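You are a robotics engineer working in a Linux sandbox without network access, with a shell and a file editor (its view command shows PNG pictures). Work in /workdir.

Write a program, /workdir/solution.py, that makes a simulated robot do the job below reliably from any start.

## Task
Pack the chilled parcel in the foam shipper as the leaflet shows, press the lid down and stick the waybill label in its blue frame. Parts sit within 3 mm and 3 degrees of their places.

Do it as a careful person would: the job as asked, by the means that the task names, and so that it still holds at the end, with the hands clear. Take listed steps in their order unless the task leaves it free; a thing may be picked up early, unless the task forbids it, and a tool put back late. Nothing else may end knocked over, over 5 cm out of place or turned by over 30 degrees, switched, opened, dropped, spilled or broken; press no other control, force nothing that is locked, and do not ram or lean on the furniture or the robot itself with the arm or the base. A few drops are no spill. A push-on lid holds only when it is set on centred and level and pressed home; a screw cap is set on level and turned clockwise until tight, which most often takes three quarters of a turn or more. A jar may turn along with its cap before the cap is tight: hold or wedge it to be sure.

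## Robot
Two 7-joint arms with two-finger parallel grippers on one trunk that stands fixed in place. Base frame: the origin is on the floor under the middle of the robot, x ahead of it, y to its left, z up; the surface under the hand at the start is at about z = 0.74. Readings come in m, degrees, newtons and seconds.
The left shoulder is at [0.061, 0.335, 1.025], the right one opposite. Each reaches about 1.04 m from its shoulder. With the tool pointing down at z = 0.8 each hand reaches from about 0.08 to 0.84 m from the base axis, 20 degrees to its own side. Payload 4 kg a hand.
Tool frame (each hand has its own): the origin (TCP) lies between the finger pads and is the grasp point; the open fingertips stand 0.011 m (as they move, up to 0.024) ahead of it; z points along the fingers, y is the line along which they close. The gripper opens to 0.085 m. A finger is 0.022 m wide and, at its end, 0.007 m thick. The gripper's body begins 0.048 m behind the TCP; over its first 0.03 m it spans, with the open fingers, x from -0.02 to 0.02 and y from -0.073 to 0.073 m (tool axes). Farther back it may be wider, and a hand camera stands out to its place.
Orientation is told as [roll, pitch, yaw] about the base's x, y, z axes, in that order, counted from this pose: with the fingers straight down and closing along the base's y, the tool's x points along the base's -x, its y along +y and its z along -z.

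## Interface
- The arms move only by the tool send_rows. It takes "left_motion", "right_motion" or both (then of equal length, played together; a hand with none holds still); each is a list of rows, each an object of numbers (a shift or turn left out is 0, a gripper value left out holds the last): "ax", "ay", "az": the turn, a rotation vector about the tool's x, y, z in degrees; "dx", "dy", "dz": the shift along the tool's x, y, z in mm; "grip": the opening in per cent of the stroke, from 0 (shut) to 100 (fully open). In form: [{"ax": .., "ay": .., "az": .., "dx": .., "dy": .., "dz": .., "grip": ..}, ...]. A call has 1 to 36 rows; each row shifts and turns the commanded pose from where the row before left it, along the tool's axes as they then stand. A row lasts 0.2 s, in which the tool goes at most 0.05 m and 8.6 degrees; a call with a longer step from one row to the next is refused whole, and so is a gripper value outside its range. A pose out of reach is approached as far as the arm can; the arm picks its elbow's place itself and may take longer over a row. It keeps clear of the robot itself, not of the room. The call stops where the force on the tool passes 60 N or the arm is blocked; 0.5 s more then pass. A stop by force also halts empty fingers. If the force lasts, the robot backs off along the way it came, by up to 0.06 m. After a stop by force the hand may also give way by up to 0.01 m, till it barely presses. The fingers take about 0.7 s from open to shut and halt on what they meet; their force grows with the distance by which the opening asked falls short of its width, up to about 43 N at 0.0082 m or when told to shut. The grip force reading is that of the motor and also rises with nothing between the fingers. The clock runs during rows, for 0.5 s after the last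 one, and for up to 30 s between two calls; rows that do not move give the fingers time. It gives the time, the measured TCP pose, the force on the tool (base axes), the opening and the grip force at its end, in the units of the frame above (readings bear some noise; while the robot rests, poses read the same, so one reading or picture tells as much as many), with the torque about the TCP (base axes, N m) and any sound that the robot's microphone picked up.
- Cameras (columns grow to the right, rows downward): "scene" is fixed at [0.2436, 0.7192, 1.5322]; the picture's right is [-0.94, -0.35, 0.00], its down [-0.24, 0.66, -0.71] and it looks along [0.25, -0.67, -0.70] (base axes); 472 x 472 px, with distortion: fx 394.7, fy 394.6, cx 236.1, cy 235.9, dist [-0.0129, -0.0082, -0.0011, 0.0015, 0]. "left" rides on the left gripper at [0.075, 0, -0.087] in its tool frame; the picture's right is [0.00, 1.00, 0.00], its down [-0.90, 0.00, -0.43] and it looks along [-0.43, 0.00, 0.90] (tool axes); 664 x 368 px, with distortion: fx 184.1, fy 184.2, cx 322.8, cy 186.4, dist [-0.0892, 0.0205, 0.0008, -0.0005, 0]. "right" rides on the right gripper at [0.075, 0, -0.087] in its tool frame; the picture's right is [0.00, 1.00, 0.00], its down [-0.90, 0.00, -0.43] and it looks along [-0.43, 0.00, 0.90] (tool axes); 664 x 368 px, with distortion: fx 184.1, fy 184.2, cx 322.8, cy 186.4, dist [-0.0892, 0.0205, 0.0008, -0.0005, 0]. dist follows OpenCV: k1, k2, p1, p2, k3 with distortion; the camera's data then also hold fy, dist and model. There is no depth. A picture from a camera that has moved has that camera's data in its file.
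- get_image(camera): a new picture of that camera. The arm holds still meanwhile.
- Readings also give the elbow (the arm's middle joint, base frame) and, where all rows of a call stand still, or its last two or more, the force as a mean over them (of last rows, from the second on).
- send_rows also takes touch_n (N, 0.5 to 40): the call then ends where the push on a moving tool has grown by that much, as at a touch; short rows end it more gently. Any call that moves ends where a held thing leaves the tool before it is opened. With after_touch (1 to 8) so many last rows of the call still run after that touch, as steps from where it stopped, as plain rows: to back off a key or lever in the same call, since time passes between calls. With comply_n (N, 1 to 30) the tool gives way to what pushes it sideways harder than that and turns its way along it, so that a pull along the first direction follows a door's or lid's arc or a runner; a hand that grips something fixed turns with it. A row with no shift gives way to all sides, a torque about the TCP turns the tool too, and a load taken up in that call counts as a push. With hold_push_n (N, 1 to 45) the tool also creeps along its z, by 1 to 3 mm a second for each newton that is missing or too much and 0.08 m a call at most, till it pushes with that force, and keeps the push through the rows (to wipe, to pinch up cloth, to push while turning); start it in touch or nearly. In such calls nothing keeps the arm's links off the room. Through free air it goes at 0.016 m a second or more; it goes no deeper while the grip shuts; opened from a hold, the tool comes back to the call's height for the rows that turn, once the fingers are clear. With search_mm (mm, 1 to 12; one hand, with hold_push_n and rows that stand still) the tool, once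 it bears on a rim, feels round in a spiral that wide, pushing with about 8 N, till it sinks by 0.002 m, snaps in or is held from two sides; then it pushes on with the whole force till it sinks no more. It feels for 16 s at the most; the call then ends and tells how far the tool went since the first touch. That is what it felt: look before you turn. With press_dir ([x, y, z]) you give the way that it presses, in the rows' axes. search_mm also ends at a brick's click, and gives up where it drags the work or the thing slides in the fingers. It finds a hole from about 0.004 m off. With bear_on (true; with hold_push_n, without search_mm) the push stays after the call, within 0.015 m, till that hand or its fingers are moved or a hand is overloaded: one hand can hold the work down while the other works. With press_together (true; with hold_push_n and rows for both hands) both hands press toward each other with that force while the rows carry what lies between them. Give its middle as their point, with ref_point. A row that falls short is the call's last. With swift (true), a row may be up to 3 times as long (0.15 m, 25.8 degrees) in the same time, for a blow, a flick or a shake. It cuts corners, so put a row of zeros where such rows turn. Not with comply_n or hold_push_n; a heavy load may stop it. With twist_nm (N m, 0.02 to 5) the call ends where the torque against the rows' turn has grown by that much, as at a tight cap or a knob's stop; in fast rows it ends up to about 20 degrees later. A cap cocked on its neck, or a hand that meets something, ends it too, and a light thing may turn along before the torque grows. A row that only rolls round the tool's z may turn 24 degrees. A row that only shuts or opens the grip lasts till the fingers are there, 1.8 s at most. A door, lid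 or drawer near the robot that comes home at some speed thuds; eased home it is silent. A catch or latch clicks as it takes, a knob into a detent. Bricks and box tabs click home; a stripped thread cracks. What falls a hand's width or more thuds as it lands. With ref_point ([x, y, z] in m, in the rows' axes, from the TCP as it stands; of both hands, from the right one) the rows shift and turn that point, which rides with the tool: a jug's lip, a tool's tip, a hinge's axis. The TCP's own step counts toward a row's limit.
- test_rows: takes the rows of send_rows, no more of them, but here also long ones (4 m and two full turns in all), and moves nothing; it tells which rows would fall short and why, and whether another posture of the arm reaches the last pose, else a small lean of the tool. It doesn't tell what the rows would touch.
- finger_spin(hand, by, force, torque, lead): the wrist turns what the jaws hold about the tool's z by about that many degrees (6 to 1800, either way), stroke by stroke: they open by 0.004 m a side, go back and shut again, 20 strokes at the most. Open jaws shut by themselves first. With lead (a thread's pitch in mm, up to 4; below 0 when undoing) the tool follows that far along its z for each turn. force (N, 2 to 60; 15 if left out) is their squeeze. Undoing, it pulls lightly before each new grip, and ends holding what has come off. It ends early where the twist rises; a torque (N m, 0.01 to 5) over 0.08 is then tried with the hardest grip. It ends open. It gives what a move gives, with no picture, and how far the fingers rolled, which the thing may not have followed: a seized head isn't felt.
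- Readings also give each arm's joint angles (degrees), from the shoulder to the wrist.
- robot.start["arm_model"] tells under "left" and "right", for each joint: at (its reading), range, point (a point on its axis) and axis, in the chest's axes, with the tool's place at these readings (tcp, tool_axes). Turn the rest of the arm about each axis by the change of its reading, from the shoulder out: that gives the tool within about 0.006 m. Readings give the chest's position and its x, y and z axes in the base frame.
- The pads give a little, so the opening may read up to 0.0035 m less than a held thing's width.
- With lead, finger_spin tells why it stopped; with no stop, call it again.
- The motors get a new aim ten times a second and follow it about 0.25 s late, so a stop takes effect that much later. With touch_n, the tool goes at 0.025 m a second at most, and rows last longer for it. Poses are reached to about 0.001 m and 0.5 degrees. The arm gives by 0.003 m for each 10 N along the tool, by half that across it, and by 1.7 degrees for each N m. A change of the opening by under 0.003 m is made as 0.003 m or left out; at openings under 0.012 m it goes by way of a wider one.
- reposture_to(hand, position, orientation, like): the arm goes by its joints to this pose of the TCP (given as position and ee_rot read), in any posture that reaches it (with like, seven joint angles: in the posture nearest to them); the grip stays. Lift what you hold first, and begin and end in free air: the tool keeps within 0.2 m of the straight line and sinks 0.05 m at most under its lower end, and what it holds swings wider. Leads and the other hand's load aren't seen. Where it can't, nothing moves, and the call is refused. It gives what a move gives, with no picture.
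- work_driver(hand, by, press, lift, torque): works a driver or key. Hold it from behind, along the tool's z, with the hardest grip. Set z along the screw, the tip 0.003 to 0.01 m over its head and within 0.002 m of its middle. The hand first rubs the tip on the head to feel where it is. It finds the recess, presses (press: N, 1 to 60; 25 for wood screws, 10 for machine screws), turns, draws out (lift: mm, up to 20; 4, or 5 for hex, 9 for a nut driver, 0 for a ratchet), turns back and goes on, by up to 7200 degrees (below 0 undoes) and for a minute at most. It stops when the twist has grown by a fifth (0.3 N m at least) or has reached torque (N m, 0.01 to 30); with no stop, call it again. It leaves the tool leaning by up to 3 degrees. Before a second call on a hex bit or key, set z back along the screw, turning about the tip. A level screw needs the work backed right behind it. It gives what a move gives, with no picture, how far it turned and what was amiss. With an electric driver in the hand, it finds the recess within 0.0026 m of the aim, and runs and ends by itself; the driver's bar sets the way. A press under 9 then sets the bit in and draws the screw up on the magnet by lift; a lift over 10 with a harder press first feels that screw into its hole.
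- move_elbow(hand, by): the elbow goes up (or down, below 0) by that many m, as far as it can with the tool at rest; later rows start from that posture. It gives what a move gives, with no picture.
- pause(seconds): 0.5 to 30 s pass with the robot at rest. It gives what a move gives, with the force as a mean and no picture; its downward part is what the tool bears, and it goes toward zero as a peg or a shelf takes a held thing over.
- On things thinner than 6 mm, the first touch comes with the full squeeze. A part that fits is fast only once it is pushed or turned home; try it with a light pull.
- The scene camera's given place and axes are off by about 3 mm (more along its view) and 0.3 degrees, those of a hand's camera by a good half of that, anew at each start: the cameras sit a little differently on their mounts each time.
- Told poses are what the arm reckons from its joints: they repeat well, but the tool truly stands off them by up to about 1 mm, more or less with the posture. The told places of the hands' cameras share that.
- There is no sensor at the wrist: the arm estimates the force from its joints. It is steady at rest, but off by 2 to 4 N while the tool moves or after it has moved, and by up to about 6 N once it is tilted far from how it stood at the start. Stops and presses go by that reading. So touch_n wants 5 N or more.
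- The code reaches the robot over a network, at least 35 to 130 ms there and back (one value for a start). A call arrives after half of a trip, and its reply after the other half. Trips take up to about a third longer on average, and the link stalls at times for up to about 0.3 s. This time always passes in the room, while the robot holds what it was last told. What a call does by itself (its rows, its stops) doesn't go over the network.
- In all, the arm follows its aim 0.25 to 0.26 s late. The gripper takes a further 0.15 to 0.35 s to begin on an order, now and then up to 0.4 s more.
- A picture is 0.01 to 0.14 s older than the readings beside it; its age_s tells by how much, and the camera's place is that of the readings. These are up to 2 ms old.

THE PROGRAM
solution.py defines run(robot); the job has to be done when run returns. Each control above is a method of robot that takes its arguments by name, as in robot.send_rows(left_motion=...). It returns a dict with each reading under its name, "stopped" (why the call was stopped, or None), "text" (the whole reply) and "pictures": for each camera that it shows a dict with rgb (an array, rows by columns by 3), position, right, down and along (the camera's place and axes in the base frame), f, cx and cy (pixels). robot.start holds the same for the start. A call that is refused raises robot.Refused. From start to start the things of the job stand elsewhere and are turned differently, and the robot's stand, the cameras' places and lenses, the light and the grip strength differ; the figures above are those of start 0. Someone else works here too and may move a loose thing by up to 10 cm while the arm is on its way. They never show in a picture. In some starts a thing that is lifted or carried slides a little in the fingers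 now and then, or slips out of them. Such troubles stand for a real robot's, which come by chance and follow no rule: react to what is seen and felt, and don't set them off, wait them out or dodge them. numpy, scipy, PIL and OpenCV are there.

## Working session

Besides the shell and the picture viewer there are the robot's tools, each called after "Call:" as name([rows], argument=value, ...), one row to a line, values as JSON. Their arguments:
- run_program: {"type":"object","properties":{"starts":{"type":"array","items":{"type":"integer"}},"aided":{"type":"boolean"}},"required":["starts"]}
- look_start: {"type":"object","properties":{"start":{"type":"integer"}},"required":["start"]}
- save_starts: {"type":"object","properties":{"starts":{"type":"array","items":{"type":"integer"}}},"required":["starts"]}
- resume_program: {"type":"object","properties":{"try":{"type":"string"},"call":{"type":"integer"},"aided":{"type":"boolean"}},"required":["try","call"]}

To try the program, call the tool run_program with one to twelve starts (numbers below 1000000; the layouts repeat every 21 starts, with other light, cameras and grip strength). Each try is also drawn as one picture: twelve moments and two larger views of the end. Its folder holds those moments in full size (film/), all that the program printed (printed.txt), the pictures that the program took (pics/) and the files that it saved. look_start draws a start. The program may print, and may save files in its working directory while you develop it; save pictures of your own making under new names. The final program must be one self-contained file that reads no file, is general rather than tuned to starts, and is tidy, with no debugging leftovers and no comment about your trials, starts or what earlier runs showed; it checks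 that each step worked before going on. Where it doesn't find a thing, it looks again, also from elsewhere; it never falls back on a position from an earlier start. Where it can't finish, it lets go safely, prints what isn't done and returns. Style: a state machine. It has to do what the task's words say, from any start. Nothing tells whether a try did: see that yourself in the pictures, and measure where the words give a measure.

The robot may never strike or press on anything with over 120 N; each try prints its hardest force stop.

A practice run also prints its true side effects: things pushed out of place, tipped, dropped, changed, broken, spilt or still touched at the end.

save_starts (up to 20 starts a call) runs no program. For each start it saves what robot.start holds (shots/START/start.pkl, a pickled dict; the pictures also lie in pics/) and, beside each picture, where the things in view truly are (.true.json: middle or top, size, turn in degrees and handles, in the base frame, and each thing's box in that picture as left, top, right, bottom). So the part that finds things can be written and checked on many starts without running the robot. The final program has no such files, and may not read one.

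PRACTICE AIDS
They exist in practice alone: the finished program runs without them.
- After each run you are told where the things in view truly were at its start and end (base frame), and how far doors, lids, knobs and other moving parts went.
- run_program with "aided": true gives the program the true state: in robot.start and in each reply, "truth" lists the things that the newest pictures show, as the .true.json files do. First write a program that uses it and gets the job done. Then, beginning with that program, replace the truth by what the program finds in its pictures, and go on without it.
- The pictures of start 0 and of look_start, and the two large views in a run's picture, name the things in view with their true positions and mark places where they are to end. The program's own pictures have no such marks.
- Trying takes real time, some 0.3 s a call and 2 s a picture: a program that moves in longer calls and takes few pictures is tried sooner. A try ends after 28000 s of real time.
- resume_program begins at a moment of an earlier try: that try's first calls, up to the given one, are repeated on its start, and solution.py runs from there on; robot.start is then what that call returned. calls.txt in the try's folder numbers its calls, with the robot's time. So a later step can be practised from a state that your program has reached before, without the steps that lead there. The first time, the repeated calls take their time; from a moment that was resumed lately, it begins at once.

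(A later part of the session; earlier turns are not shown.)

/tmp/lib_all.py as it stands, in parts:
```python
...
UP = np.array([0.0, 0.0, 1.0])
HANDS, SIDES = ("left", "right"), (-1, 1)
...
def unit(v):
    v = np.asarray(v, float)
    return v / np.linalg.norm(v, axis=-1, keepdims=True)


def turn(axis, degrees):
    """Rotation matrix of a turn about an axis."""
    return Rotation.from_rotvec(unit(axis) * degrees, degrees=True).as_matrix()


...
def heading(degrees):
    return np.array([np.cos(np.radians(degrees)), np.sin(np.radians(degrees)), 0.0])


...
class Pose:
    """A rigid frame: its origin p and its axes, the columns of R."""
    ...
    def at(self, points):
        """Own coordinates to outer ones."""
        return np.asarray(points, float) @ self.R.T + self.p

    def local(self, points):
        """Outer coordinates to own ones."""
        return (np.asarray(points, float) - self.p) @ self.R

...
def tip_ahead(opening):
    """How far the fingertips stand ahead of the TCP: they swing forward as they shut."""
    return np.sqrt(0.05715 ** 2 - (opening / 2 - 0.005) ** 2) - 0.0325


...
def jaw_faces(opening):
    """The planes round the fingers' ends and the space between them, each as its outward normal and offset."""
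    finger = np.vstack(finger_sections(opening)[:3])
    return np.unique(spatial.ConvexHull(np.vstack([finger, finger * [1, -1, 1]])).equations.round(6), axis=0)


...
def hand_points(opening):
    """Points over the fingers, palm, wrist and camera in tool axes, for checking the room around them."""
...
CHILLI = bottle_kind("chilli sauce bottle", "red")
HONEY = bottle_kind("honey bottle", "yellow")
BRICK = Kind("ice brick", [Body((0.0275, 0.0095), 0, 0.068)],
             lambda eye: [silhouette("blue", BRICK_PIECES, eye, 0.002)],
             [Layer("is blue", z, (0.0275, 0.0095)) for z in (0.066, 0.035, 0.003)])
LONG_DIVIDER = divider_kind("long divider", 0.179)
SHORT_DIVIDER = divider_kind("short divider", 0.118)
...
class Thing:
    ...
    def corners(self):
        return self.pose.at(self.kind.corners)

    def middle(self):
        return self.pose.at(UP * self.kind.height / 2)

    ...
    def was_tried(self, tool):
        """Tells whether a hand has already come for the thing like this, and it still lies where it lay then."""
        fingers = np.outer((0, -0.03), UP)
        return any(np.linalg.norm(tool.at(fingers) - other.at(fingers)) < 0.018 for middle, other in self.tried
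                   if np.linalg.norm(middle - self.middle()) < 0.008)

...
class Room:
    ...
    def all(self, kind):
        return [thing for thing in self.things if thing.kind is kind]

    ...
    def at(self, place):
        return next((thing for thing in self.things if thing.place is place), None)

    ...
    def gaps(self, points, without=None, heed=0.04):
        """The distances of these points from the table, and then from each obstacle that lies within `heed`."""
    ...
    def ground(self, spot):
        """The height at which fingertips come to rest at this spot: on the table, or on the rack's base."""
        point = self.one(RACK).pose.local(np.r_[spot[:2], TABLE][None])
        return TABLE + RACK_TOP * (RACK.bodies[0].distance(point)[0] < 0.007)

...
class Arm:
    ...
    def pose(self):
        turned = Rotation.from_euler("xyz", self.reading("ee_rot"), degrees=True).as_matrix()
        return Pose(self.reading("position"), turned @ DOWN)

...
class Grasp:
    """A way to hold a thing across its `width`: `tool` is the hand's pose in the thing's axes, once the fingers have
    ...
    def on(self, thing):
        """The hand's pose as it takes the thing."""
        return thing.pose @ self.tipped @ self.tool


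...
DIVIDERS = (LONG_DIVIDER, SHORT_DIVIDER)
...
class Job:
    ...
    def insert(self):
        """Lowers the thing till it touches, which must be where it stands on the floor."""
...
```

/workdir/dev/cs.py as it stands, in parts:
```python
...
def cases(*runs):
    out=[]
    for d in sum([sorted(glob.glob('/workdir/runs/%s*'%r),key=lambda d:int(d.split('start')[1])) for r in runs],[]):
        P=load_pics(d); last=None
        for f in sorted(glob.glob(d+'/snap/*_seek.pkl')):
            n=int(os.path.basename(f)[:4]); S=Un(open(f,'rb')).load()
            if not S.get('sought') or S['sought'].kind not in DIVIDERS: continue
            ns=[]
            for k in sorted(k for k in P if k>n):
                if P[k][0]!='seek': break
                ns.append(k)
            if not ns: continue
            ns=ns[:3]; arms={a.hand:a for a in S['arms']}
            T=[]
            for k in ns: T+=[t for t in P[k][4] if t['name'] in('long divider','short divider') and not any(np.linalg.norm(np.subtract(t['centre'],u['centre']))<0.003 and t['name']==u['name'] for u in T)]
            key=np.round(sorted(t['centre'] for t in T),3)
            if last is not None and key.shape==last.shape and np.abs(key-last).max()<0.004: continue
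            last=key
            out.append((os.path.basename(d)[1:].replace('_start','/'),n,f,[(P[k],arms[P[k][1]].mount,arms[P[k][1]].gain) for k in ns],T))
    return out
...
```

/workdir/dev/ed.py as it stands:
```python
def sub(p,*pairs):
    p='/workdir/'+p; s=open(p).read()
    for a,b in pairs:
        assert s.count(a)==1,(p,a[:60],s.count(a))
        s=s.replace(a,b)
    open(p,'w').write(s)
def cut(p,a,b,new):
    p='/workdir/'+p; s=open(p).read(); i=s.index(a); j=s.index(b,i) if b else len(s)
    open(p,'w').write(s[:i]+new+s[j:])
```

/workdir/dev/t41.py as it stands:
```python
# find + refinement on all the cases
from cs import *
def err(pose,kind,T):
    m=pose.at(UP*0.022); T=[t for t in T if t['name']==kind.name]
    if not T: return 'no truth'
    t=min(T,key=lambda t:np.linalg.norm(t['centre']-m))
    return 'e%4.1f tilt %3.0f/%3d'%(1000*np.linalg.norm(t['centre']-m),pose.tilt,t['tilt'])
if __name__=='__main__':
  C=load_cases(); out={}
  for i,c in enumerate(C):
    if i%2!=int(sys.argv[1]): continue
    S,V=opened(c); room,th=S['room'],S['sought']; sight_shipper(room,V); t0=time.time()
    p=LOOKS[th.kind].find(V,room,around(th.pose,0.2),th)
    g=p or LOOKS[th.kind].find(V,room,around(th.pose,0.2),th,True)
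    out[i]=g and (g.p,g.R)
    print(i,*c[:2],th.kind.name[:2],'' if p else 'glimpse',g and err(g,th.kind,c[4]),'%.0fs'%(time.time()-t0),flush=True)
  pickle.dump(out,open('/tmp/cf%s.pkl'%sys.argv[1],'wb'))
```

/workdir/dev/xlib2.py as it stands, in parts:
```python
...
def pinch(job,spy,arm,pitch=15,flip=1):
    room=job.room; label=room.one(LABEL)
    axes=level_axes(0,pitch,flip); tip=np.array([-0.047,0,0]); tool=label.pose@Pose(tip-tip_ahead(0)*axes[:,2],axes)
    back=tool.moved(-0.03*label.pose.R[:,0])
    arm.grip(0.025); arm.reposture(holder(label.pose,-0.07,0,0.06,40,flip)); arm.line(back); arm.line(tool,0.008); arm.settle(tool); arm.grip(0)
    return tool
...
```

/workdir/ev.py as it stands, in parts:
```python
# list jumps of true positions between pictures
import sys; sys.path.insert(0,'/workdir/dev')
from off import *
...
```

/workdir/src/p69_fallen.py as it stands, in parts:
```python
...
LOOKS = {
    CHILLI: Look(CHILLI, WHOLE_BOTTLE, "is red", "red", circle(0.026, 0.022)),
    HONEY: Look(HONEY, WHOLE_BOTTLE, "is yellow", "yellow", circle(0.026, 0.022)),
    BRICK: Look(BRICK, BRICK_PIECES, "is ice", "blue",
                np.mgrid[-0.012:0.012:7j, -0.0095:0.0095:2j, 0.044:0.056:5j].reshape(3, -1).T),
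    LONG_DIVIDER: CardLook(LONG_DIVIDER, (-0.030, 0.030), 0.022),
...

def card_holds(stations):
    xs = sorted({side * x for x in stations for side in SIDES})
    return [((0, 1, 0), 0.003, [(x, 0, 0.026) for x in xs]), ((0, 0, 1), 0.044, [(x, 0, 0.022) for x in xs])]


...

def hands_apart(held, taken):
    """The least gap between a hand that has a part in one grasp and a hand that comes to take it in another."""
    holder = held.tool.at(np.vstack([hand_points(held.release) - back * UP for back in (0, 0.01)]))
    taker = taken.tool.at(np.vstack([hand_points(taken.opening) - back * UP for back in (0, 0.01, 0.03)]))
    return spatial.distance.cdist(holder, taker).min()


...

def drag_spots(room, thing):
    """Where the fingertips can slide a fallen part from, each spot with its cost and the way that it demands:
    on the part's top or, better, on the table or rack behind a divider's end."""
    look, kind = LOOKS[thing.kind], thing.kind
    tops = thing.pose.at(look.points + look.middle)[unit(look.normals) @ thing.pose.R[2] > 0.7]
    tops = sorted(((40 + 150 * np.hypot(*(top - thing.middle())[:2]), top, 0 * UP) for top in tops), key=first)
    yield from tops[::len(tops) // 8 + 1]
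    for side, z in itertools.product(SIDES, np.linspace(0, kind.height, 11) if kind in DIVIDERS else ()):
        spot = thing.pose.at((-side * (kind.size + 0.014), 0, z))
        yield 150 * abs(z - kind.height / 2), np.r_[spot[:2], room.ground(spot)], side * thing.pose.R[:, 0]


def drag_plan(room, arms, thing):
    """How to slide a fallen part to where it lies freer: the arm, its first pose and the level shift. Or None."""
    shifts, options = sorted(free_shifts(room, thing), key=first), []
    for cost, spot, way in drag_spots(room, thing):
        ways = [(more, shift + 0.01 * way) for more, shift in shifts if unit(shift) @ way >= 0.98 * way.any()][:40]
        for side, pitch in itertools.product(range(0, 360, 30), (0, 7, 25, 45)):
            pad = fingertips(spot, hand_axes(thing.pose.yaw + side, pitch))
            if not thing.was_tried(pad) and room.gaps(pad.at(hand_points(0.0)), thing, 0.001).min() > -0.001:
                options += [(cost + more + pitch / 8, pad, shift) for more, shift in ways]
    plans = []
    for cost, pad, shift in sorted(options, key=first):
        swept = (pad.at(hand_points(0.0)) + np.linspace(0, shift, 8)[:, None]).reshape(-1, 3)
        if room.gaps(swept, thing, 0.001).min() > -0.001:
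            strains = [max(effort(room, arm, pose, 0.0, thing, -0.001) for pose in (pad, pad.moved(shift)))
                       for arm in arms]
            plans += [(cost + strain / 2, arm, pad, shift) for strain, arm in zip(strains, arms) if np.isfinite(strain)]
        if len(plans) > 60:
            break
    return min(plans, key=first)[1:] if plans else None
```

```bash
cd /workdir/dev && cat > /tmp/e7.py <<'EOF'
import sys; sys.path.insert(0,'/workdir/dev')
from ed import *
f='src/p69_fallen.py'
cut(f,'def card_holds(','def hands_apart(','''class Hold:
    """A line across which a part can be pinched, its width there and the spots to pinch. The hand may lean from
    that line by each of the `leans`, and its fingertips reach past the spot by each of the `bites`."""

    def __init__(self, across, width, spots, leans=(0,), bites=(0.012, 0.006, 0.0035)):
        self.across, self.width, self.spots, self.bites = across, width, spots, bites
        self.leans = mirrored(leans)


def mirrored(values):
    return sorted({side * value for value in values for side in SIDES})


def card_holds(stations):
    return [Hold((0, 1, 0), 0.003, [(x, 0, 0.026) for x in mirrored(stations)], (0, 13, 26, 38, 50), (0.012, 0.006, 0.002)),
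            Hold((0, 0, 1), 0.044, [(x, 0, 0.022) for x in mirrored(stations)], (0, 7, 14, 26),
                 (0.012, 0.006, 0.0035, 0.002, 0.0005))]


BOTTLE_HOLDS = [Hold(heading(side), 0.052, [(0, 0, 0.015), (0, 0, 0.028)]) for side in range(0, 180, 30)]
HOLDS = {
    CHILLI: BOTTLE_HOLDS,
    HONEY: BOTTLE_HOLDS,
    BRICK: [Hold((1, 0, 0), 0.055, [(0, 0, 0.012), (0, 0, 0.022)]),
            Hold((0, 1, 0), 0.019, [(x, 0, 0.014) for x in (-0.014, 0, 0.014)])],
    LONG_DIVIDER: card_holds((0, 0.05, 0.066, 0.078)),
    SHORT_DIVIDER: card_holds((0.015, 0.032, 0.047)),
}


def pinches(thing):
    """Grasps of a fallen part. The fingers come from as straight above as the line across it allows, pitched about
    that line and leaning from it. They tip a card that they take by its faces square to the pads."""
    down = -thing.pose.R[2]
    for hold, side in itertools.product(HOLDS[thing.kind], SIDES):
        y, width = side * np.array(hold.across), hold.width
        if abs(down @ y) > 0.92:
            continue
        z = unit(down - (down @ y) * y)
        axes = np.column_stack([np.cross(y, z), y, z])
        for spot, lean, pitch, bite in itertools.product(hold.spots, hold.leans, mirrored((0, 20, 40)), hold.bites):
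            reach = bite + width / 2 * abs(np.sin(np.radians(lean))) - 0.011 * abs(np.sin(np.radians(pitch)))
            tool = Pose(spot, axes) @ Pose(reach * UP, turn((0, 1, 0), pitch)) @ Pose(-tip_ahead(width) * UP)
            askew = Pose(spot, turn(axes[:, 0], lean)) @ Pose(-np.array(spot))
            tool, tipped = (tool, askew) if width < 0.01 else (askew @ tool, Pose())
            cost = 300 * (0.012 - bite) + (pitch / 20) ** 2 + (lean / 10) ** 2 + 30 * abs(spot[0])
            least = round(width + 0.017 + 0.036 * np.sin(np.radians(tipped.tilt)), 3)
            for opening, more in ((least, 4), (least + 0.012, 0))[:1 + (width < 0.01)]:
                yield Grasp(tool, width, opening, width + 0.011, 0.04, cost + more, tipped)


def clear_pinches(room, thing):
    """The pinches of a fallen part that haven't failed, and in which the fingers shut on nothing else."""
    cards = [other.pose.at(LOOKS[other.kind].points + LOOKS[other.kind].middle)
             for other in room.things if other.kind in DIVIDERS and other is not thing]
    for grasp in pinches(thing):
        tool, faces = grasp.on(thing), jaw_faces(grasp.opening)
        shut = tool.at(hand_points(max(grasp.width - 0.006, 0)))
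        if (not thing.was_tried(tool) and room.gaps(shut, thing, 0.001).min() > -0.0016
                and all((tool.local(card) @ faces[:, :3].T + faces[:, 3]).max(1).min() > 0.003 for card in cards)):
            yield grasp


''')
sub(f,('''    return [Hold((0, 1, 0), 0.003, [(x, 0, 0.026) for x in mirrored(stations)], (0, 13, 26, 38, 50), (0.012, 0.006, 0.002)),
            Hold((0, 0, 1), 0.044, [(x, 0, 0.022) for x in mirrored(stations)], (0, 7, 14, 26),
                 (0.012, 0.006, 0.0035, 0.002, 0.0005))]
''','''    """A divider is pinched by its faces or by its long edges."""
    xs = mirrored(stations)
    return [Hold((0, 1, 0), 0.003, [(x, 0, 0.026) for x in xs], (0, 13, 26, 38, 50), (0.012, 0.006, 0.002)),
            Hold((0, 0, 1), 0.044, [(x, 0, 0.022) for x in xs], (0, 7, 14, 26), (0.012, 0.006, 0.0035, 0.002, 0.0005))]
'''))
cut(f,'def drag_spots(','def drag_plan(','''def drag_spots(room, thing):
    """Where the fingertips can slide a fallen part from, each spot with its cost and the way that it demands:
    on the part's top or, better, on the table or rack behind one of a divider's edges."""
    look, kind = LOOKS[thing.kind], thing.kind
    tops = thing.pose.at(look.points + look.middle)[unit(look.normals) @ thing.pose.R[2] > 0.7]
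    tops = sorted(((40 + 150 * np.hypot(*(top - thing.middle())[:2]), top, 0 * UP) for top in tops), key=first)
    yield from tops[::len(tops) // 8 + 1]
    along = unit(thing.pose.R[:, 0] * [1, 1, 0])
    across, half = np.cross(UP, along), np.abs((thing.corners() - thing.middle()) @ np.cross(UP, along)).max()
    pushes = [(along, kind.corners[:, 0].max(), across * off) for off in np.linspace(-half, half, 11)]
    for side, (way, back, aside) in itertools.product(SIDES, pushes + [(across, half, 0 * UP)]):
        spot = thing.middle() + aside - side * (back + 0.018) * way
        if kind in DIVIDERS:
            yield 150 * np.linalg.norm(aside), np.r_[spot[:2], room.ground(spot)], side * way


''')
EOF
python3 /tmp/e7.py; awk 'length>120{print FILENAME": "FNR}' ../src/*.py
sed -i 's/ns=ns\[:3\]; arms/ns=ns[:6]; arms/' cs.py; cp /tmp/cards.pkl /tmp/cards73.pkl; python3 cs.py 074 | cut -c1-1500
(python3 t41.py 0 > /tmp/a0.txt 2>&1 & sleep 1; python3 t41.py 1 > /tmp/a1.txt 2>&1; wait); sort -n /tmp/a0.txt /tmp/a1.txt | awk '{printf "%s ", $0; if (NR%3==0) print ""}'
```

```text
49 [('74/0', 75), ('74/0', 140), ('74/0', 179), ('74/2', 52), ('74/2', 105), ('74/2', 134), ('74/2', 222), ('74/2', 274), ('74/2', 297), ('74/3', 52), ('74/3', 105), ('74/3', 177), ('74/4', 53), ('74/4', 99), ('74/4', 151), ('74/4', 174), ('74/6', 74), ('74/6', 170), ('74/6', 194), ('74/6', 264), ('74/10', 55), ('74/10', 84), ('74/10', 110), ('74/10', 133), ('74/10', 156), ('74/10', 183), ('74/11', 53), ('74/11', 76), ('74/11', 101), ('74/11', 128), ('74/11', 151), ('74/12', 51), ('74/12', 107), ('74/12', 148), ('74/12', 180), ('74/13', 54), ('74/13', 112), ('74/13', 174), ('74/15', 52), ('74/15', 103), ('74/15', 149), ('74/16', 74), ('74/16', 103), ('74/16', 128), ('74/16', 175), ('74/16', 207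), ('74/19', 75), ('74/19', 125), ('74/19', 151)]
0 74/0 75 lo  e 0.9 tilt  90/ 90 3s 1 74/0 140 sh  e 1.1 tilt  64/ 64 2s 2 74/0 179 sh  e 0.9 tilt  89/ 90 2s 
3 74/2 52 lo  e 0.8 tilt  51/ 48 2s 4 74/2 105 sh  e 1.1 tilt  93/ 93 2s 5 74/2 134 sh  e 0.9 tilt  88/ 90 2s 
6 74/2 222 sh  e11.6 tilt  52/ 90 2s 7 74/2 274 sh  e11.4 tilt  52/ 90 2s 8 74/2 297 sh  e11.4 tilt  50/ 90 2s 
9 74/3 52 lo  e 1.7 tilt  77/ 79 2s 10 74/3 105 sh  e 5.1 tilt   0/  4 2s 11 74/3 177 sh  e 2.1 tilt   1/  0 2s 
12 74/4 53 lo  e 4.6 tilt   8/ 10 2s 13 74/4 99 sh  e 5.1 tilt   0/ 10 2s 14 74/4 151 sh  e 0.7 tilt  64/ 65 2s 
15 74/4 174 sh  e 0.7 tilt  90/ 90 2s 16 74/6 74 lo  e 1.2 tilt  53/ 54 2s 17 74/6 170 lo  e 1.2 tilt  57/ 59 2s 
18 74/6 194 lo  e 1.5 tilt  57/ 59 2s 19 74/6 264 lo  e 1.1 tilt  60/ 61 2s 20 74/10 55 lo  e 0.5 tilt  78/ 75 2s 
21 74/10 84 lo  e 0.5 tilt 115/116 2s 22 74/10 110 lo  e 0.9 tilt 117/117 2s 23 74/10 133 lo  e 2.5 tilt 118/114 2s 
24 74/10 156 lo  e 2.5 tilt  90/ 90 2s 25 74/10 183 lo  e 0.9 tilt  90/ 90 2s 26 74/11 53 lo  e 2.0 tilt  45/ 48 2s 
27 74/11 76 lo  e 5.7 tilt  44/ 48 2s 28 74/11 101 lo  e 2.7 tilt  21/ 20 2s 29 74/11 128 lo  e 5.9 tilt  45/ 48 2s 
30 74/11 151 lo  e 5.9 tilt  44/ 48 2s 31 74/12 51 lo  e 5.4 tilt   0/  0 2s 32 74/12 107 sh  e 0.5 tilt  14/ 18 2s 
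33 74/12 148 sh  e 0.7 tilt  90/ 90 2s 34 74/12 180 sh  e 0.5 tilt  90/ 90 2s 35 74/13 54 lo  e 1.2 tilt  39/ 39 2s 
36 74/13 112 sh  e 1.0 tilt  62/ 63 2s 37 74/13 174 sh  e 2.6 tilt   5/  8 3s 38 74/15 52 lo  e 1.5 tilt  21/ 20 3s 
39 74/15 103 sh  e 1.6 tilt  10/ 11 3s 40 74/15 149 sh  e 1.5 tilt  10/ 10 3s 41 74/16 74 lo  e 1.9 tilt 157/157 3s 
42 74/16 103 lo  e 2.1 tilt 170/170 3s 43 74/16 128 lo  e 1.3 tilt  90/ 90 3s 44 74/16 175 lo  e 2.2 tilt  91/ 90 3s 
45 74/16 207 lo  e 1.5 tilt  91/ 90 3s 46 74/19 75 lo  e 1.7 tilt 123/122 3s 47 74/19 125 lo  e 1.7 tilt 123/122 3s 
48 74/19 151 lo  e 1.6 tilt 123/122 2s 
```

```bash
cd /workdir; ls; wc -l src/*.py; cd dev; cat t43.py; timeout 550 python3 t43.py 20,21,24,25,26,27,29,14,33,0,4
```

```text
__pycache__
cam.py
dev
ev.py
kin0.py
last.sh
lay.py
lg.sh
mk.sh
mont.py
pics
runs
rv.py
shots
solution.py
src
src_v1
src_v2
src_v3
src_v4
src_v5
src_v6
start0
v
    16 src/p00_head.py
    13 src/p05_const.py
    92 src/p10_geom.py
    79 src/p20_kin.py
    52 src/p25_hand.py
   120 src/p30_view.py
   197 src/p35_fit.py
   146 src/p40_kinds.py
   109 src/p45_room.py
   241 src/p50_arm.py
   236 src/p60_plan.py
   138 src/p65_label.py
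    94 src/p68_find.py
   323 src/p69_fallen.py
   573 src/p70_job.py
  2429 total
# plans for the found cases
from cs import *
C=load_cases(); F={}
for k in '01': F.update(pickle.load(open('/tmp/cf%s.pkl'%k,'rb')))
def setup(i):
    c=C[i]; S,V=opened(c); room,th,arms=S['room'],S['sought'],S['arms']; sight_shipper(room,V)
    for t in room.things: t.tried=[]
    th.pose,th.fallen=Pose(*F[i]),True
    link=type('L',(),{})(); link.readings=dict(c[3][-1][0][3])
    for a in arms: a.load=None; a.link=link
    return room,arms,th,next(p for p in PACKING if not room.at(p))
def told(plan):
    g=plan.grasp; tool=plan.pick(); tip=plan.thing.pose.local(tool.at(UP*tip_ahead(g.width)))
    return '%s w%.0f o%.0f tip%s lean%.0f zt%.0f cost%.0f%s'%(plan.arm.hand[0],g.width*1e3,g.opening*1e3,(tip*1e3).round().astype(int).tolist(),g.tipped.tilt,np.degrees(np.arccos(-tool.R[2,2])),plan.cost,' H' if plan.sequel else '')
if __name__=='__main__':
  for i in map(int,sys.argv[1].split(',')):
    room,arms,th,place=setup(i); o=[]; t0=time.time(); sh=room.one(SHIPPER)
    for k in range(4):
        plan=rescue_plan(room,arms,th,sh.pose@place.pose,place)
        if plan: o.append(told(plan)); break
        d=drag_plan(room,arms,th)
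        if not d: o.append('none'); break
        arm,pad,shift=d; tip=pad.at(tip_ahead(0)*UP)
        o.append('%s%s z%.0f'%('push' if np.hypot(*(tip-th.middle())[:2])>th.kind.size else 'drag',(shift[:2]*1000).round().tolist(),1e3*(tip[2]-TABLE)))
        th.pose=th.pose.moved(shift)
    print(i,C[i][0],th.kind.name[:2],'tilt %.0f'%th.pose.tilt,*o,'%.0fs'%(time.time()-t0),flush=True)
20 74/10 lo tilt 78 l w44 o61 tip[78, 3, 22] lean0 zt23 cost15 H 6s
21 74/10 lo tilt 115 push[-10.0, -89.0] z5 r w3 o60 tip[-50, -2, 28] lean50 zt15 cost36 H 41s
24 74/10 lo tilt 90 drag[-154.0, -42.0] z8 l w44 o61 tip[78, -3, 22] lean0 zt20 cost16 H 48s
25 74/10 lo tilt 90 push[1.0, 130.0] z1 l w44 o61 tip[66, -1, 22] lean0 ztnan cost17 H 27s
26 74/11 lo tilt 45 l w3 o60 tip[66, 0, 26] lean50 zt21 cost31 6s
27 74/11 lo tilt 44 l w3 o60 tip[-50, 0, 26] lean50 zt21 cost31 7s
29 74/11 lo tilt 45 r w3 o47 tip[78, 3, 29] lean50 zt40 cost43 7s
14 74/4 sh tilt 64 push[-5.0, -110.0] z6 l w3 o54 tip[32, -2, 24] lean38 zt26 cost18 24s
33 74/12 sh tilt 90 push[-18.0, 129.0] z4 l w44 o61 tip[-32, 0, 22] lean0 zt0 cost11 H 59s
0 74/0 lo tilt 90 l w44 o61 tip[47, 14, 20] lean0 zt7 cost9 H 11s
4 74/2 sh tilt 93 l w44 o61 tip[-47, 3, 22] lean0 zt20 cost10 H 8s/workdir/dev/t43.py:14: RuntimeWarning: invalid value encountered in arccos
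  return '%s w%.0f o%.0f tip%s lean%.0f zt%.0f cost%.0f%s'%(plan.arm.hand[0],g.width*1e3,g.opening*1e3,(tip*1e3).round().astype(int).tolist(),g.tipped.tilt,np.degrees(np.arccos(-tool.R[2,2])),plan.cost,' H' if plan.sequel else '')
```

```bash
cd /workdir; cat src/p00_head.py src/p05_const.py src/p10_geom.py src/p20_kin.py src/p25_hand.py src/p30_view.py
```

```text
"""Pack the chilled parcel: dividers, bottles, ice bricks, lid and waybill label."""
import collections
import contextlib
import copy
import functools
import itertools
import operator

import cv2
import numpy as np
from scipy import ndimage, optimize, spatial
from scipy.spatial.transform import Rotation

UP = np.array([0.0, 0.0, 1.0])
HANDS, SIDES = ("left", "right"), (-1, 1)
first = operator.itemgetter(0)
# Sizes in metres. A thing's origin is the middle of its underside, its x its long level axis.
TABLE = 0.740
SHIPPER_HALF = (0.1365, 0.078)          # outside of the shipper and of the lid
CAVITY_HALF = (0.119, 0.0605)
CROSS_WALL = 0.093                      # the walls between the bottles' bay and the brick pockets
FLOOR, WALL_TOP, LEDGE, LIP, CAPS = 0.015, 0.042, 0.054, 0.063, 0.093
LID_TOP, HANDLE_TOP = 0.0555, 0.074
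HANDLE_AT, HANDLE_HALF = 0.101, (0.011, 0.035)
FRAME_HALF, FRAME_LINE = (0.0745, 0.0555), 0.004
LABEL_HALF, LABEL_LEVEL = (0.065, 0.046), 0.0755
RACK_HALF, RACK_TOP, RACK_SLOTS = (0.099, 0.058), 0.005, (-0.026, 0.012, 0.050)
FULL_OPENING = 0.085
CAMERA_AT = np.array([0.075, 0, -0.087])


# ---------------------------------------------------------------- geometry

def unit(v):
    v = np.asarray(v, float)
    return v / np.linalg.norm(v, axis=-1, keepdims=True)


def turn(axis, degrees):
    """Rotation matrix of a turn about an axis."""
    return Rotation.from_rotvec(unit(axis) * degrees, degrees=True).as_matrix()


def turn_vector(R):
    """Rotation vector of a matrix, in degrees."""
    return Rotation.from_matrix(R).as_rotvec(degrees=True)


def heading(degrees):
    return np.array([np.cos(np.radians(degrees)), np.sin(np.radians(degrees)), 0.0])


def bearing(v):
    return float(np.degrees(np.arctan2(v[1], v[0])))


def wrap(degrees, period=360.0):
    return (degrees + period / 2) % period - period / 2


class Pose:
    """A rigid frame: its origin p and its axes, the columns of R."""

    def __init__(self, p=(0, 0, 0), R=None):
        self.p = np.array(p, float)
        self.R = np.eye(3) if R is None else np.array(R, float)

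    @staticmethod
    def flat(x, y, z, yaw):
        return Pose((x, y, z), turn(UP, yaw))

    def __matmul__(self, other):
        return Pose(self.p + self.R @ other.p, self.R @ other.R)

    def inv(self):
        return Pose(-self.R.T @ self.p, self.R.T)

    def at(self, points):
        """Own coordinates to outer ones."""
        return np.asarray(points, float) @ self.R.T + self.p

    def local(self, points):
        """Outer coordinates to own ones."""
        return (np.asarray(points, float) - self.p) @ self.R

    def moved(self, shift):
        return Pose(self.p + shift, self.R)

    def raised(self, height):
        return self.moved(UP * height)

    def at_height(self, z):
        return self.raised(z - self.p[2])

    def nudged(self, step):
        """Shifted by step[:3] and turned by step[3:] (radians) about its origin, in outer axes."""
        return Pose(self.p + step[:3], Rotation.from_rotvec(step[3:6]).as_matrix() @ self.R)

    def angle_to(self, other):
        return float(np.linalg.norm(turn_vector(self.R.T @ other.R)))

    @property
    def yaw(self):
        return bearing(self.R[:, 0])

    @property
    def tilt(self):
        return float(np.degrees(np.arccos(np.clip(self.R[2, 2], -1, 1))))


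def apart(a, b):
    """The level distance between two poses."""
    return float(np.hypot(*(a.p - b.p)[:2]))


def hand_axes(camera_side, pitch=0.0, lean=0.0):
    """Tool axes: fingers down with the camera toward the bearing camera_side, then swung toward the
    camera's side by pitch (about the closing line) and toward the tool's y by lean."""
    x = heading(camera_side)
    R = np.column_stack([x, np.cross(-UP, x), -UP])
    return R @ turn((0, 1, 0), pitch) @ turn((-1, 0, 0), lean)


# ---------------------------------------------------------------- arm kinematics

def spin_z(a):
    c, s, o = np.cos(a), np.sin(a), np.zeros_like(a)
    return np.stack([c, -s, o, s, c, o, o, o, o + 1], -1).reshape(a.shape + (3, 3))


def spin_y(a):
    c, s, o = np.cos(a), np.sin(a), np.zeros_like(a)
    return np.stack([c, o, s, o, o + 1, o, -s, o, c], -1).reshape(a.shape + (3, 3))


class Kinematics:
    """A shoulder-elbow-wrist model of one arm, taken from the arm model that the robot tells."""

    SWIVELS = np.radians(np.arange(-80.0, 81.0, 8.0))

    def __init__(self, model, chest):
        self.model, self.chest = model, chest
        self.limits = np.array(model["range"], float)
        tool, points, axes = self.forward(np.zeros(7))
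        self.shoulder = np.array([points[0][0], points[0][1], points[1][2]])
        self.upper = points[3][2] - points[1][2]
        self.fore = points[5][2] - points[3][2]
        self.hand = tool.p[2] - points[5][2]
        self.signs = np.sign(axes[:, 1] + axes[:, 2])
        self.flange = tool.R
        self.outward = np.sign(self.shoulder[1])

    def forward(self, q):
        """The tool's pose, and each joint's point and axis, at these joint angles."""
        m, link, points, axes = self.model, self.chest, [], []
        for point, axis, zero, angle in zip(m["point"], m["axis"], m["at"], q):
            points.append(link.at(point))
            axes.append(link.R @ unit(axis))
            R = turn(axis, angle - zero)
            link = link @ Pose(np.array(point) - R @ point, R)
        return link @ Pose(m["tcp"], np.array(m["tool_axes"]).T), np.array(points), np.array(axes)

    def wrist(self, pose):
        """Where the wrist is for a tool pose, counted from the shoulder."""
        return pose.p - self.hand * pose.R[:, 2] - self.shoulder

    def nearest(self, height):
        """The least level distance of the wrist at this height at which the upper arm still leans forward."""
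        elbow = self.upper * heading(82)
        return elbow[0] + np.sqrt(max(self.fore ** 2 - (elbow[1] - height) ** 2, 0))

    def posture(self, pose, longest=0.722):
        """The easiest joint angles for a pose and their cost, or (None, inf) if it is out of reach."""
        wrist = self.wrist(pose)
        d = np.linalg.norm(wrist)
        if not 0.275 < d < longest:
            return None, np.inf
        n = wrist / d
        top = unit(UP - n * n[2])
        side = np.cross(top, n) * self.outward
        along = (d * d + self.upper ** 2 - self.fore ** 2) / (2 * d)
        swivel = self.SWIVELS[:, None]
        elbow = n * along + np.sqrt(self.upper ** 2 - along ** 2) * (top * np.cos(swivel) + side * np.sin(swivel))
        a1, a2 = np.arctan2(elbow[:, 1], elbow[:, 0]), np.arccos(elbow[:, 2] / self.upper)
        R = spin_z(a1) @ spin_y(a2)
        fore = np.einsum("nji,nj->ni", R, (wrist - elbow) / self.fore)
        a3, a4 = np.arctan2(fore[:, 1], fore[:, 0]), np.arccos(np.clip(fore[:, 2], -1, 1))
        W = (R @ spin_z(a3) @ spin_y(a4)).transpose(0, 2, 1) @ pose.R @ self.flange.T
        a5, a6 = np.arctan2(W[:, 1, 2], W[:, 0, 2]), np.arccos(np.clip(W[:, 2, 2], -1, 1))
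        a7 = np.arctan2(W[:, 2, 1], -W[:, 2, 0])
        both = [(a1, a2, a3, a4, a5, a6, a7), (a1, a2, a3, a4, a5 + np.pi, -a6, a7 + np.pi)]
        q = wrap(np.degrees(np.vstack([np.stack(a, 1) for a in both]))) * self.signs
        room = np.minimum(q - self.limits[:, 0], self.limits[:, 1] - q)
        cost = (np.tile((np.degrees(self.SWIVELS) - 12) / 40, 2) ** 2 + (q[:, 4] / 100) ** 4 + (q[:, 6] / 140) ** 4
                + (np.clip(20 - np.abs(q[:, 5]), 0, None) / 20) ** 2
                + (np.clip(20 - room, 0, None) ** 2).sum(1) / 150 + (max(d - 0.68, 0) / 0.03) ** 2
                + (max(self.nearest(wrist[2]) - np.hypot(*wrist[:2]), 0) / 0.01) ** 2)
        cost[room.min(1) < 5] = np.inf
        best = int(np.argmin(cost))
        return (q[best], float(cost[best])) if np.isfinite(cost[best]) else (None, np.inf)


# ---------------------------------------------------------------- the hand's shape

def box_corners(x, y, z):
    return np.array([(a, b, c) for a in x for b in y for c in z], float)


def circle(radius, z, count=28):
    return np.array([radius * heading(360 * (k + 0.5) / count) + z * UP for k in range(count)])


def tip_ahead(opening):
    """How far the fingertips stand ahead of the TCP: they swing forward as they shut."""
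    return np.sqrt(0.05715 ** 2 - (opening / 2 - 0.005) ** 2) - 0.0325


def fingertips(spot, axes):
    """The tool's pose at which the shut fingertips, pitched or not, just touch a level face at this spot."""
    return Pose(spot - tip_ahead(0) * axes[:, 2] + 0.011 * np.sign(round(axes[2, 0], 2)) * axes[:, 0], axes)


def finger_sections(opening):
    """Cross sections of one finger from its tip back to the palm, each as four corners in tool axes."""
    y, tip = opening / 2, tip_ahead(opening)
    rows = [(tip, y, y + 0.007, 0.011), (tip - 0.019, y, y + 0.010, 0.011), (tip - 0.036, y, y + 0.016, 0.014),
            (tip - 0.050, 0.6 * y, y + 0.030, 0.020), (-0.062, 0.0, 0.054 + 0.45 * y, 0.020),
            (-0.085, 0.0, 0.054 + 0.45 * y, 0.020)]
    return [box_corners((-x, x), (inner, outer), (z,)) for z, inner, outer, x in rows]


@functools.lru_cache(maxsize=None)
def jaw_faces(opening):
    """The planes round the fingers' ends and the space between them, each as its outward normal and offset."""
    finger = np.vstack(finger_sections(opening)[:3])
    return np.unique(spatial.ConvexHull(np.vstack([finger, finger * [1, -1, 1]])).equations.round(6), axis=0)


@functools.lru_cache(maxsize=None)
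def hand_points(opening):
    """Points over the fingers, palm, wrist and camera in tool axes, for checking the room around them."""
    s = finger_sections(opening)
    finger = np.vstack([a + (b - a) * t for a, b in zip(s, s[1:]) for t in (0, 0.33, 0.67)] + s[-1:])
    finger = np.vstack([finger, finger * [0, 1, 1]])
    return np.vstack([finger, finger * [1, -1, 1]]
                     + [circle(r, -z, 12) for z, r in ((0.085, 0.038), (0.12, 0.044), (0.17, 0.047),
                                                       (0.22, 0.047), (0.27, 0.047), (0.32, 0.05))]
                     + [box_corners((0.058,), (-0.02, 0.02), (-0.092,)),
                        box_corners((0.092,), (-0.02, 0.02), (-0.076,)),
                        box_corners((0.106,), (-0.02, 0.02), (-0.105,)),
                        box_corners((0.085,), (-0.046, 0, 0.046), (-0.150, -0.185)),
                        box_corners((-0.062,), (-0.025, 0.025), (-0.090, -0.135))])


# ---------------------------------------------------------------- pictures

def ramp(value, low, high):
    return np.clip((value - low) / (high - low), 0, 1)


def excess(a, b):
    return (a - b) / (a + b + 8)


# Picture planes in which edges are looked for, and masks that tell how much a pixel is of a colour.
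PLANES = {
    "light": lambda r, g, b: 0.45 * r + 0.4 * g + 0.15 * b,
    "red": lambda r, g, b: r - g,
    "yellow": lambda r, g, b: g - b,
    "blue": lambda r, g, b: b - r,
    "brown": lambda r, g, b: r - b,
    "tan": lambda r, g, b: 0.3 * r + 0.7 * g - b,
    "card": lambda r, g, b: 50 * PLANES["is brown"](r, g, b),
    "is white": lambda r, g, b: ramp(np.minimum(r, b), 105, 140),
    "is paper": lambda r, g, b: ramp(cv2.dilate(np.minimum(r, b), np.ones((2, 2))), 125, 175),
    "is cream": lambda r, g, b: ramp(excess(r, b), -0.02, 0.0) * ramp(g, 80, 100),
    "is red": lambda r, g, b: ramp(excess(r, g), 0.2, 0.3),
    "is yellow": lambda r, g, b: ramp(excess(np.minimum(r, g), b), 0.3, 0.42),
    "is blue": lambda r, g, b: ramp(excess(b, r), 0.21, 0.3),
    "is ice": lambda r, g, b: np.maximum(PLANES["is blue"](r, g, b), ramp(b - r, 45, 65)),
    "is card": lambda r, g, b: PLANES["is brown"](r, g, b) * ramp(excess(g, b), 0.10, 0.16),
    "is ink": lambda r, g, b: ramp(b - r - cv2.medianBlur(b - r, 5), 2, 14),
    "is brown": lambda r, g, b: (ramp(excess(r, b), 0.06, 0.14) * ramp(excess(r, g), 0.03, 0.07)
                                 * ramp(excess(r, g), 0.32, 0.24) * ramp(excess(g, b), 0.48, 0.38)),
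}
TABLE_COLOUR = np.array([91.0, 108.0, 120.0])


class View:
    """One picture with its camera. `mount` corrects the camera's told place, in the camera's own axes;
    `gain` evens out its colours; `clear` marks the pixels that show the room."""

    def __init__(self, picture, mount=None, gain=1.0):
        self.rgb = (np.asarray(picture["rgb"]) * gain).astype(np.float32)
        axes = np.column_stack([picture["right"], picture["down"], picture["along"]])
        self.told = Pose(picture["position"], Rotation.from_matrix(axes).as_matrix())
        self.camera = self.told @ (mount or Pose())
        self.focal = np.array([picture["f"], picture.get("fy", picture["f"])])
        self.centre = np.array([picture["cx"], picture["cy"]])
        self.dist = np.asarray(picture.get("dist", np.zeros(5)), float)
        self.clear = np.zeros(self.rgb.shape[:2], np.float32)
        self.clear[2:-2, 2:-2] = 1
        self.planes = {}

    def pixels(self, q):
        """Pixels of points in the camera's axes; those behind it land far outside the picture."""
        ahead = q[..., 2] > 0.01
        xy = np.clip(q[..., :2] / np.where(ahead, q[..., 2], 1.0)[..., None], -5, 5)
        x, y = xy[..., 0], xy[..., 1]
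        k1, k2, p1, p2, k3 = self.dist
        r = x * x + y * y
        g = 1 + r * (k1 + r * (k2 + r * k3))
        bent = np.stack([x * g + 2 * p1 * x * y + p2 * (r + 2 * x * x),
                         y * g + 2 * p2 * x * y + p1 * (r + 2 * y * y)], -1)
        return np.where((ahead & (r < 6))[..., None], bent * self.focal + self.centre, -1000.0)

    def project(self, points):
        return self.pixels(self.camera.local(points))

    def hide(self, points, margin=3):
        """Marks the picture of the convex body round these points as not clear."""
        share = np.linspace(0, 1, 4)[:, None, None, None]
        uv = self.project((points[:, None] * share + points[None] * (1 - share)).reshape(-1, 3))
        uv = uv[uv[:, 0] > -999]
        if len(uv) > 2:
            hull = cv2.convexHull(np.round(uv).astype(np.int32))
            cv2.fillConvexPoly(self.clear, hull, 0)
            cv2.polylines(self.clear, [hull], True, 0, 2 * margin)

    def without(self, bodies):
        """This view with several bodies hidden."""
        view = copy.copy(self)
        view.clear = self.clear.copy()
        for points in bodies:
            view.hide(points, 1)
        return view

    def hide_fingers(self, tool, opening):
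        sections = finger_sections(opening)
        for a, b in zip(sections, sections[1:]):
            for side in (1, -1):
                self.hide(tool.at(np.vstack([a, b]) * [1, side, 1]))
        self.hide(tool.at(box_corners((-0.02, 0.02), (-0.02, 0.02), (-0.085, -0.050))))

    def hide_hand(self, tool, opening):
        """Marks the picture of the other hand as not clear."""
        self.hide_fingers(tool, opening)
        points = hand_points(FULL_OPENING)
        self.hide(tool.at(points[points[:, 2] < -0.07]))

    def plane(self, name):
        if name not in self.planes:
            self.planes[name] = np.ascontiguousarray(PLANES[name](*cv2.split(self.rgb)), np.float32)
        return self.planes[name]

    @staticmethod
    def sample(image, uv):
        uv = np.asarray(uv, np.float32)
        if uv.ndim == 3:
            return cv2.remap(image, uv, None, cv2.INTER_LINEAR)
        return cv2.remap(image, uv[None], None, cv2.INTER_LINEAR)[0]

    def sees(self, points):
        return self.sample(self.clear, self.project(points)) > 0.99

    def table_colours(self):
        """The colours of the pixels that look like the bare table."""
        x, y = np.meshgrid(np.arange(0.28, 0.8, 0.012), np.arange(-0.5, 0.45, 0.012))
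        points = np.column_stack([x.ravel(), y.ravel(), np.full(x.size, TABLE)])
        colours = self.sample(self.rgb, self.project(points))[self.sees(points)]
        blueness = excess(colours[:, 2], colours[:, 0])
        return colours[(blueness > 0.03) & (blueness < 0.26) & (colours[:, 1] > 1.05 * colours[:, 0])]
```

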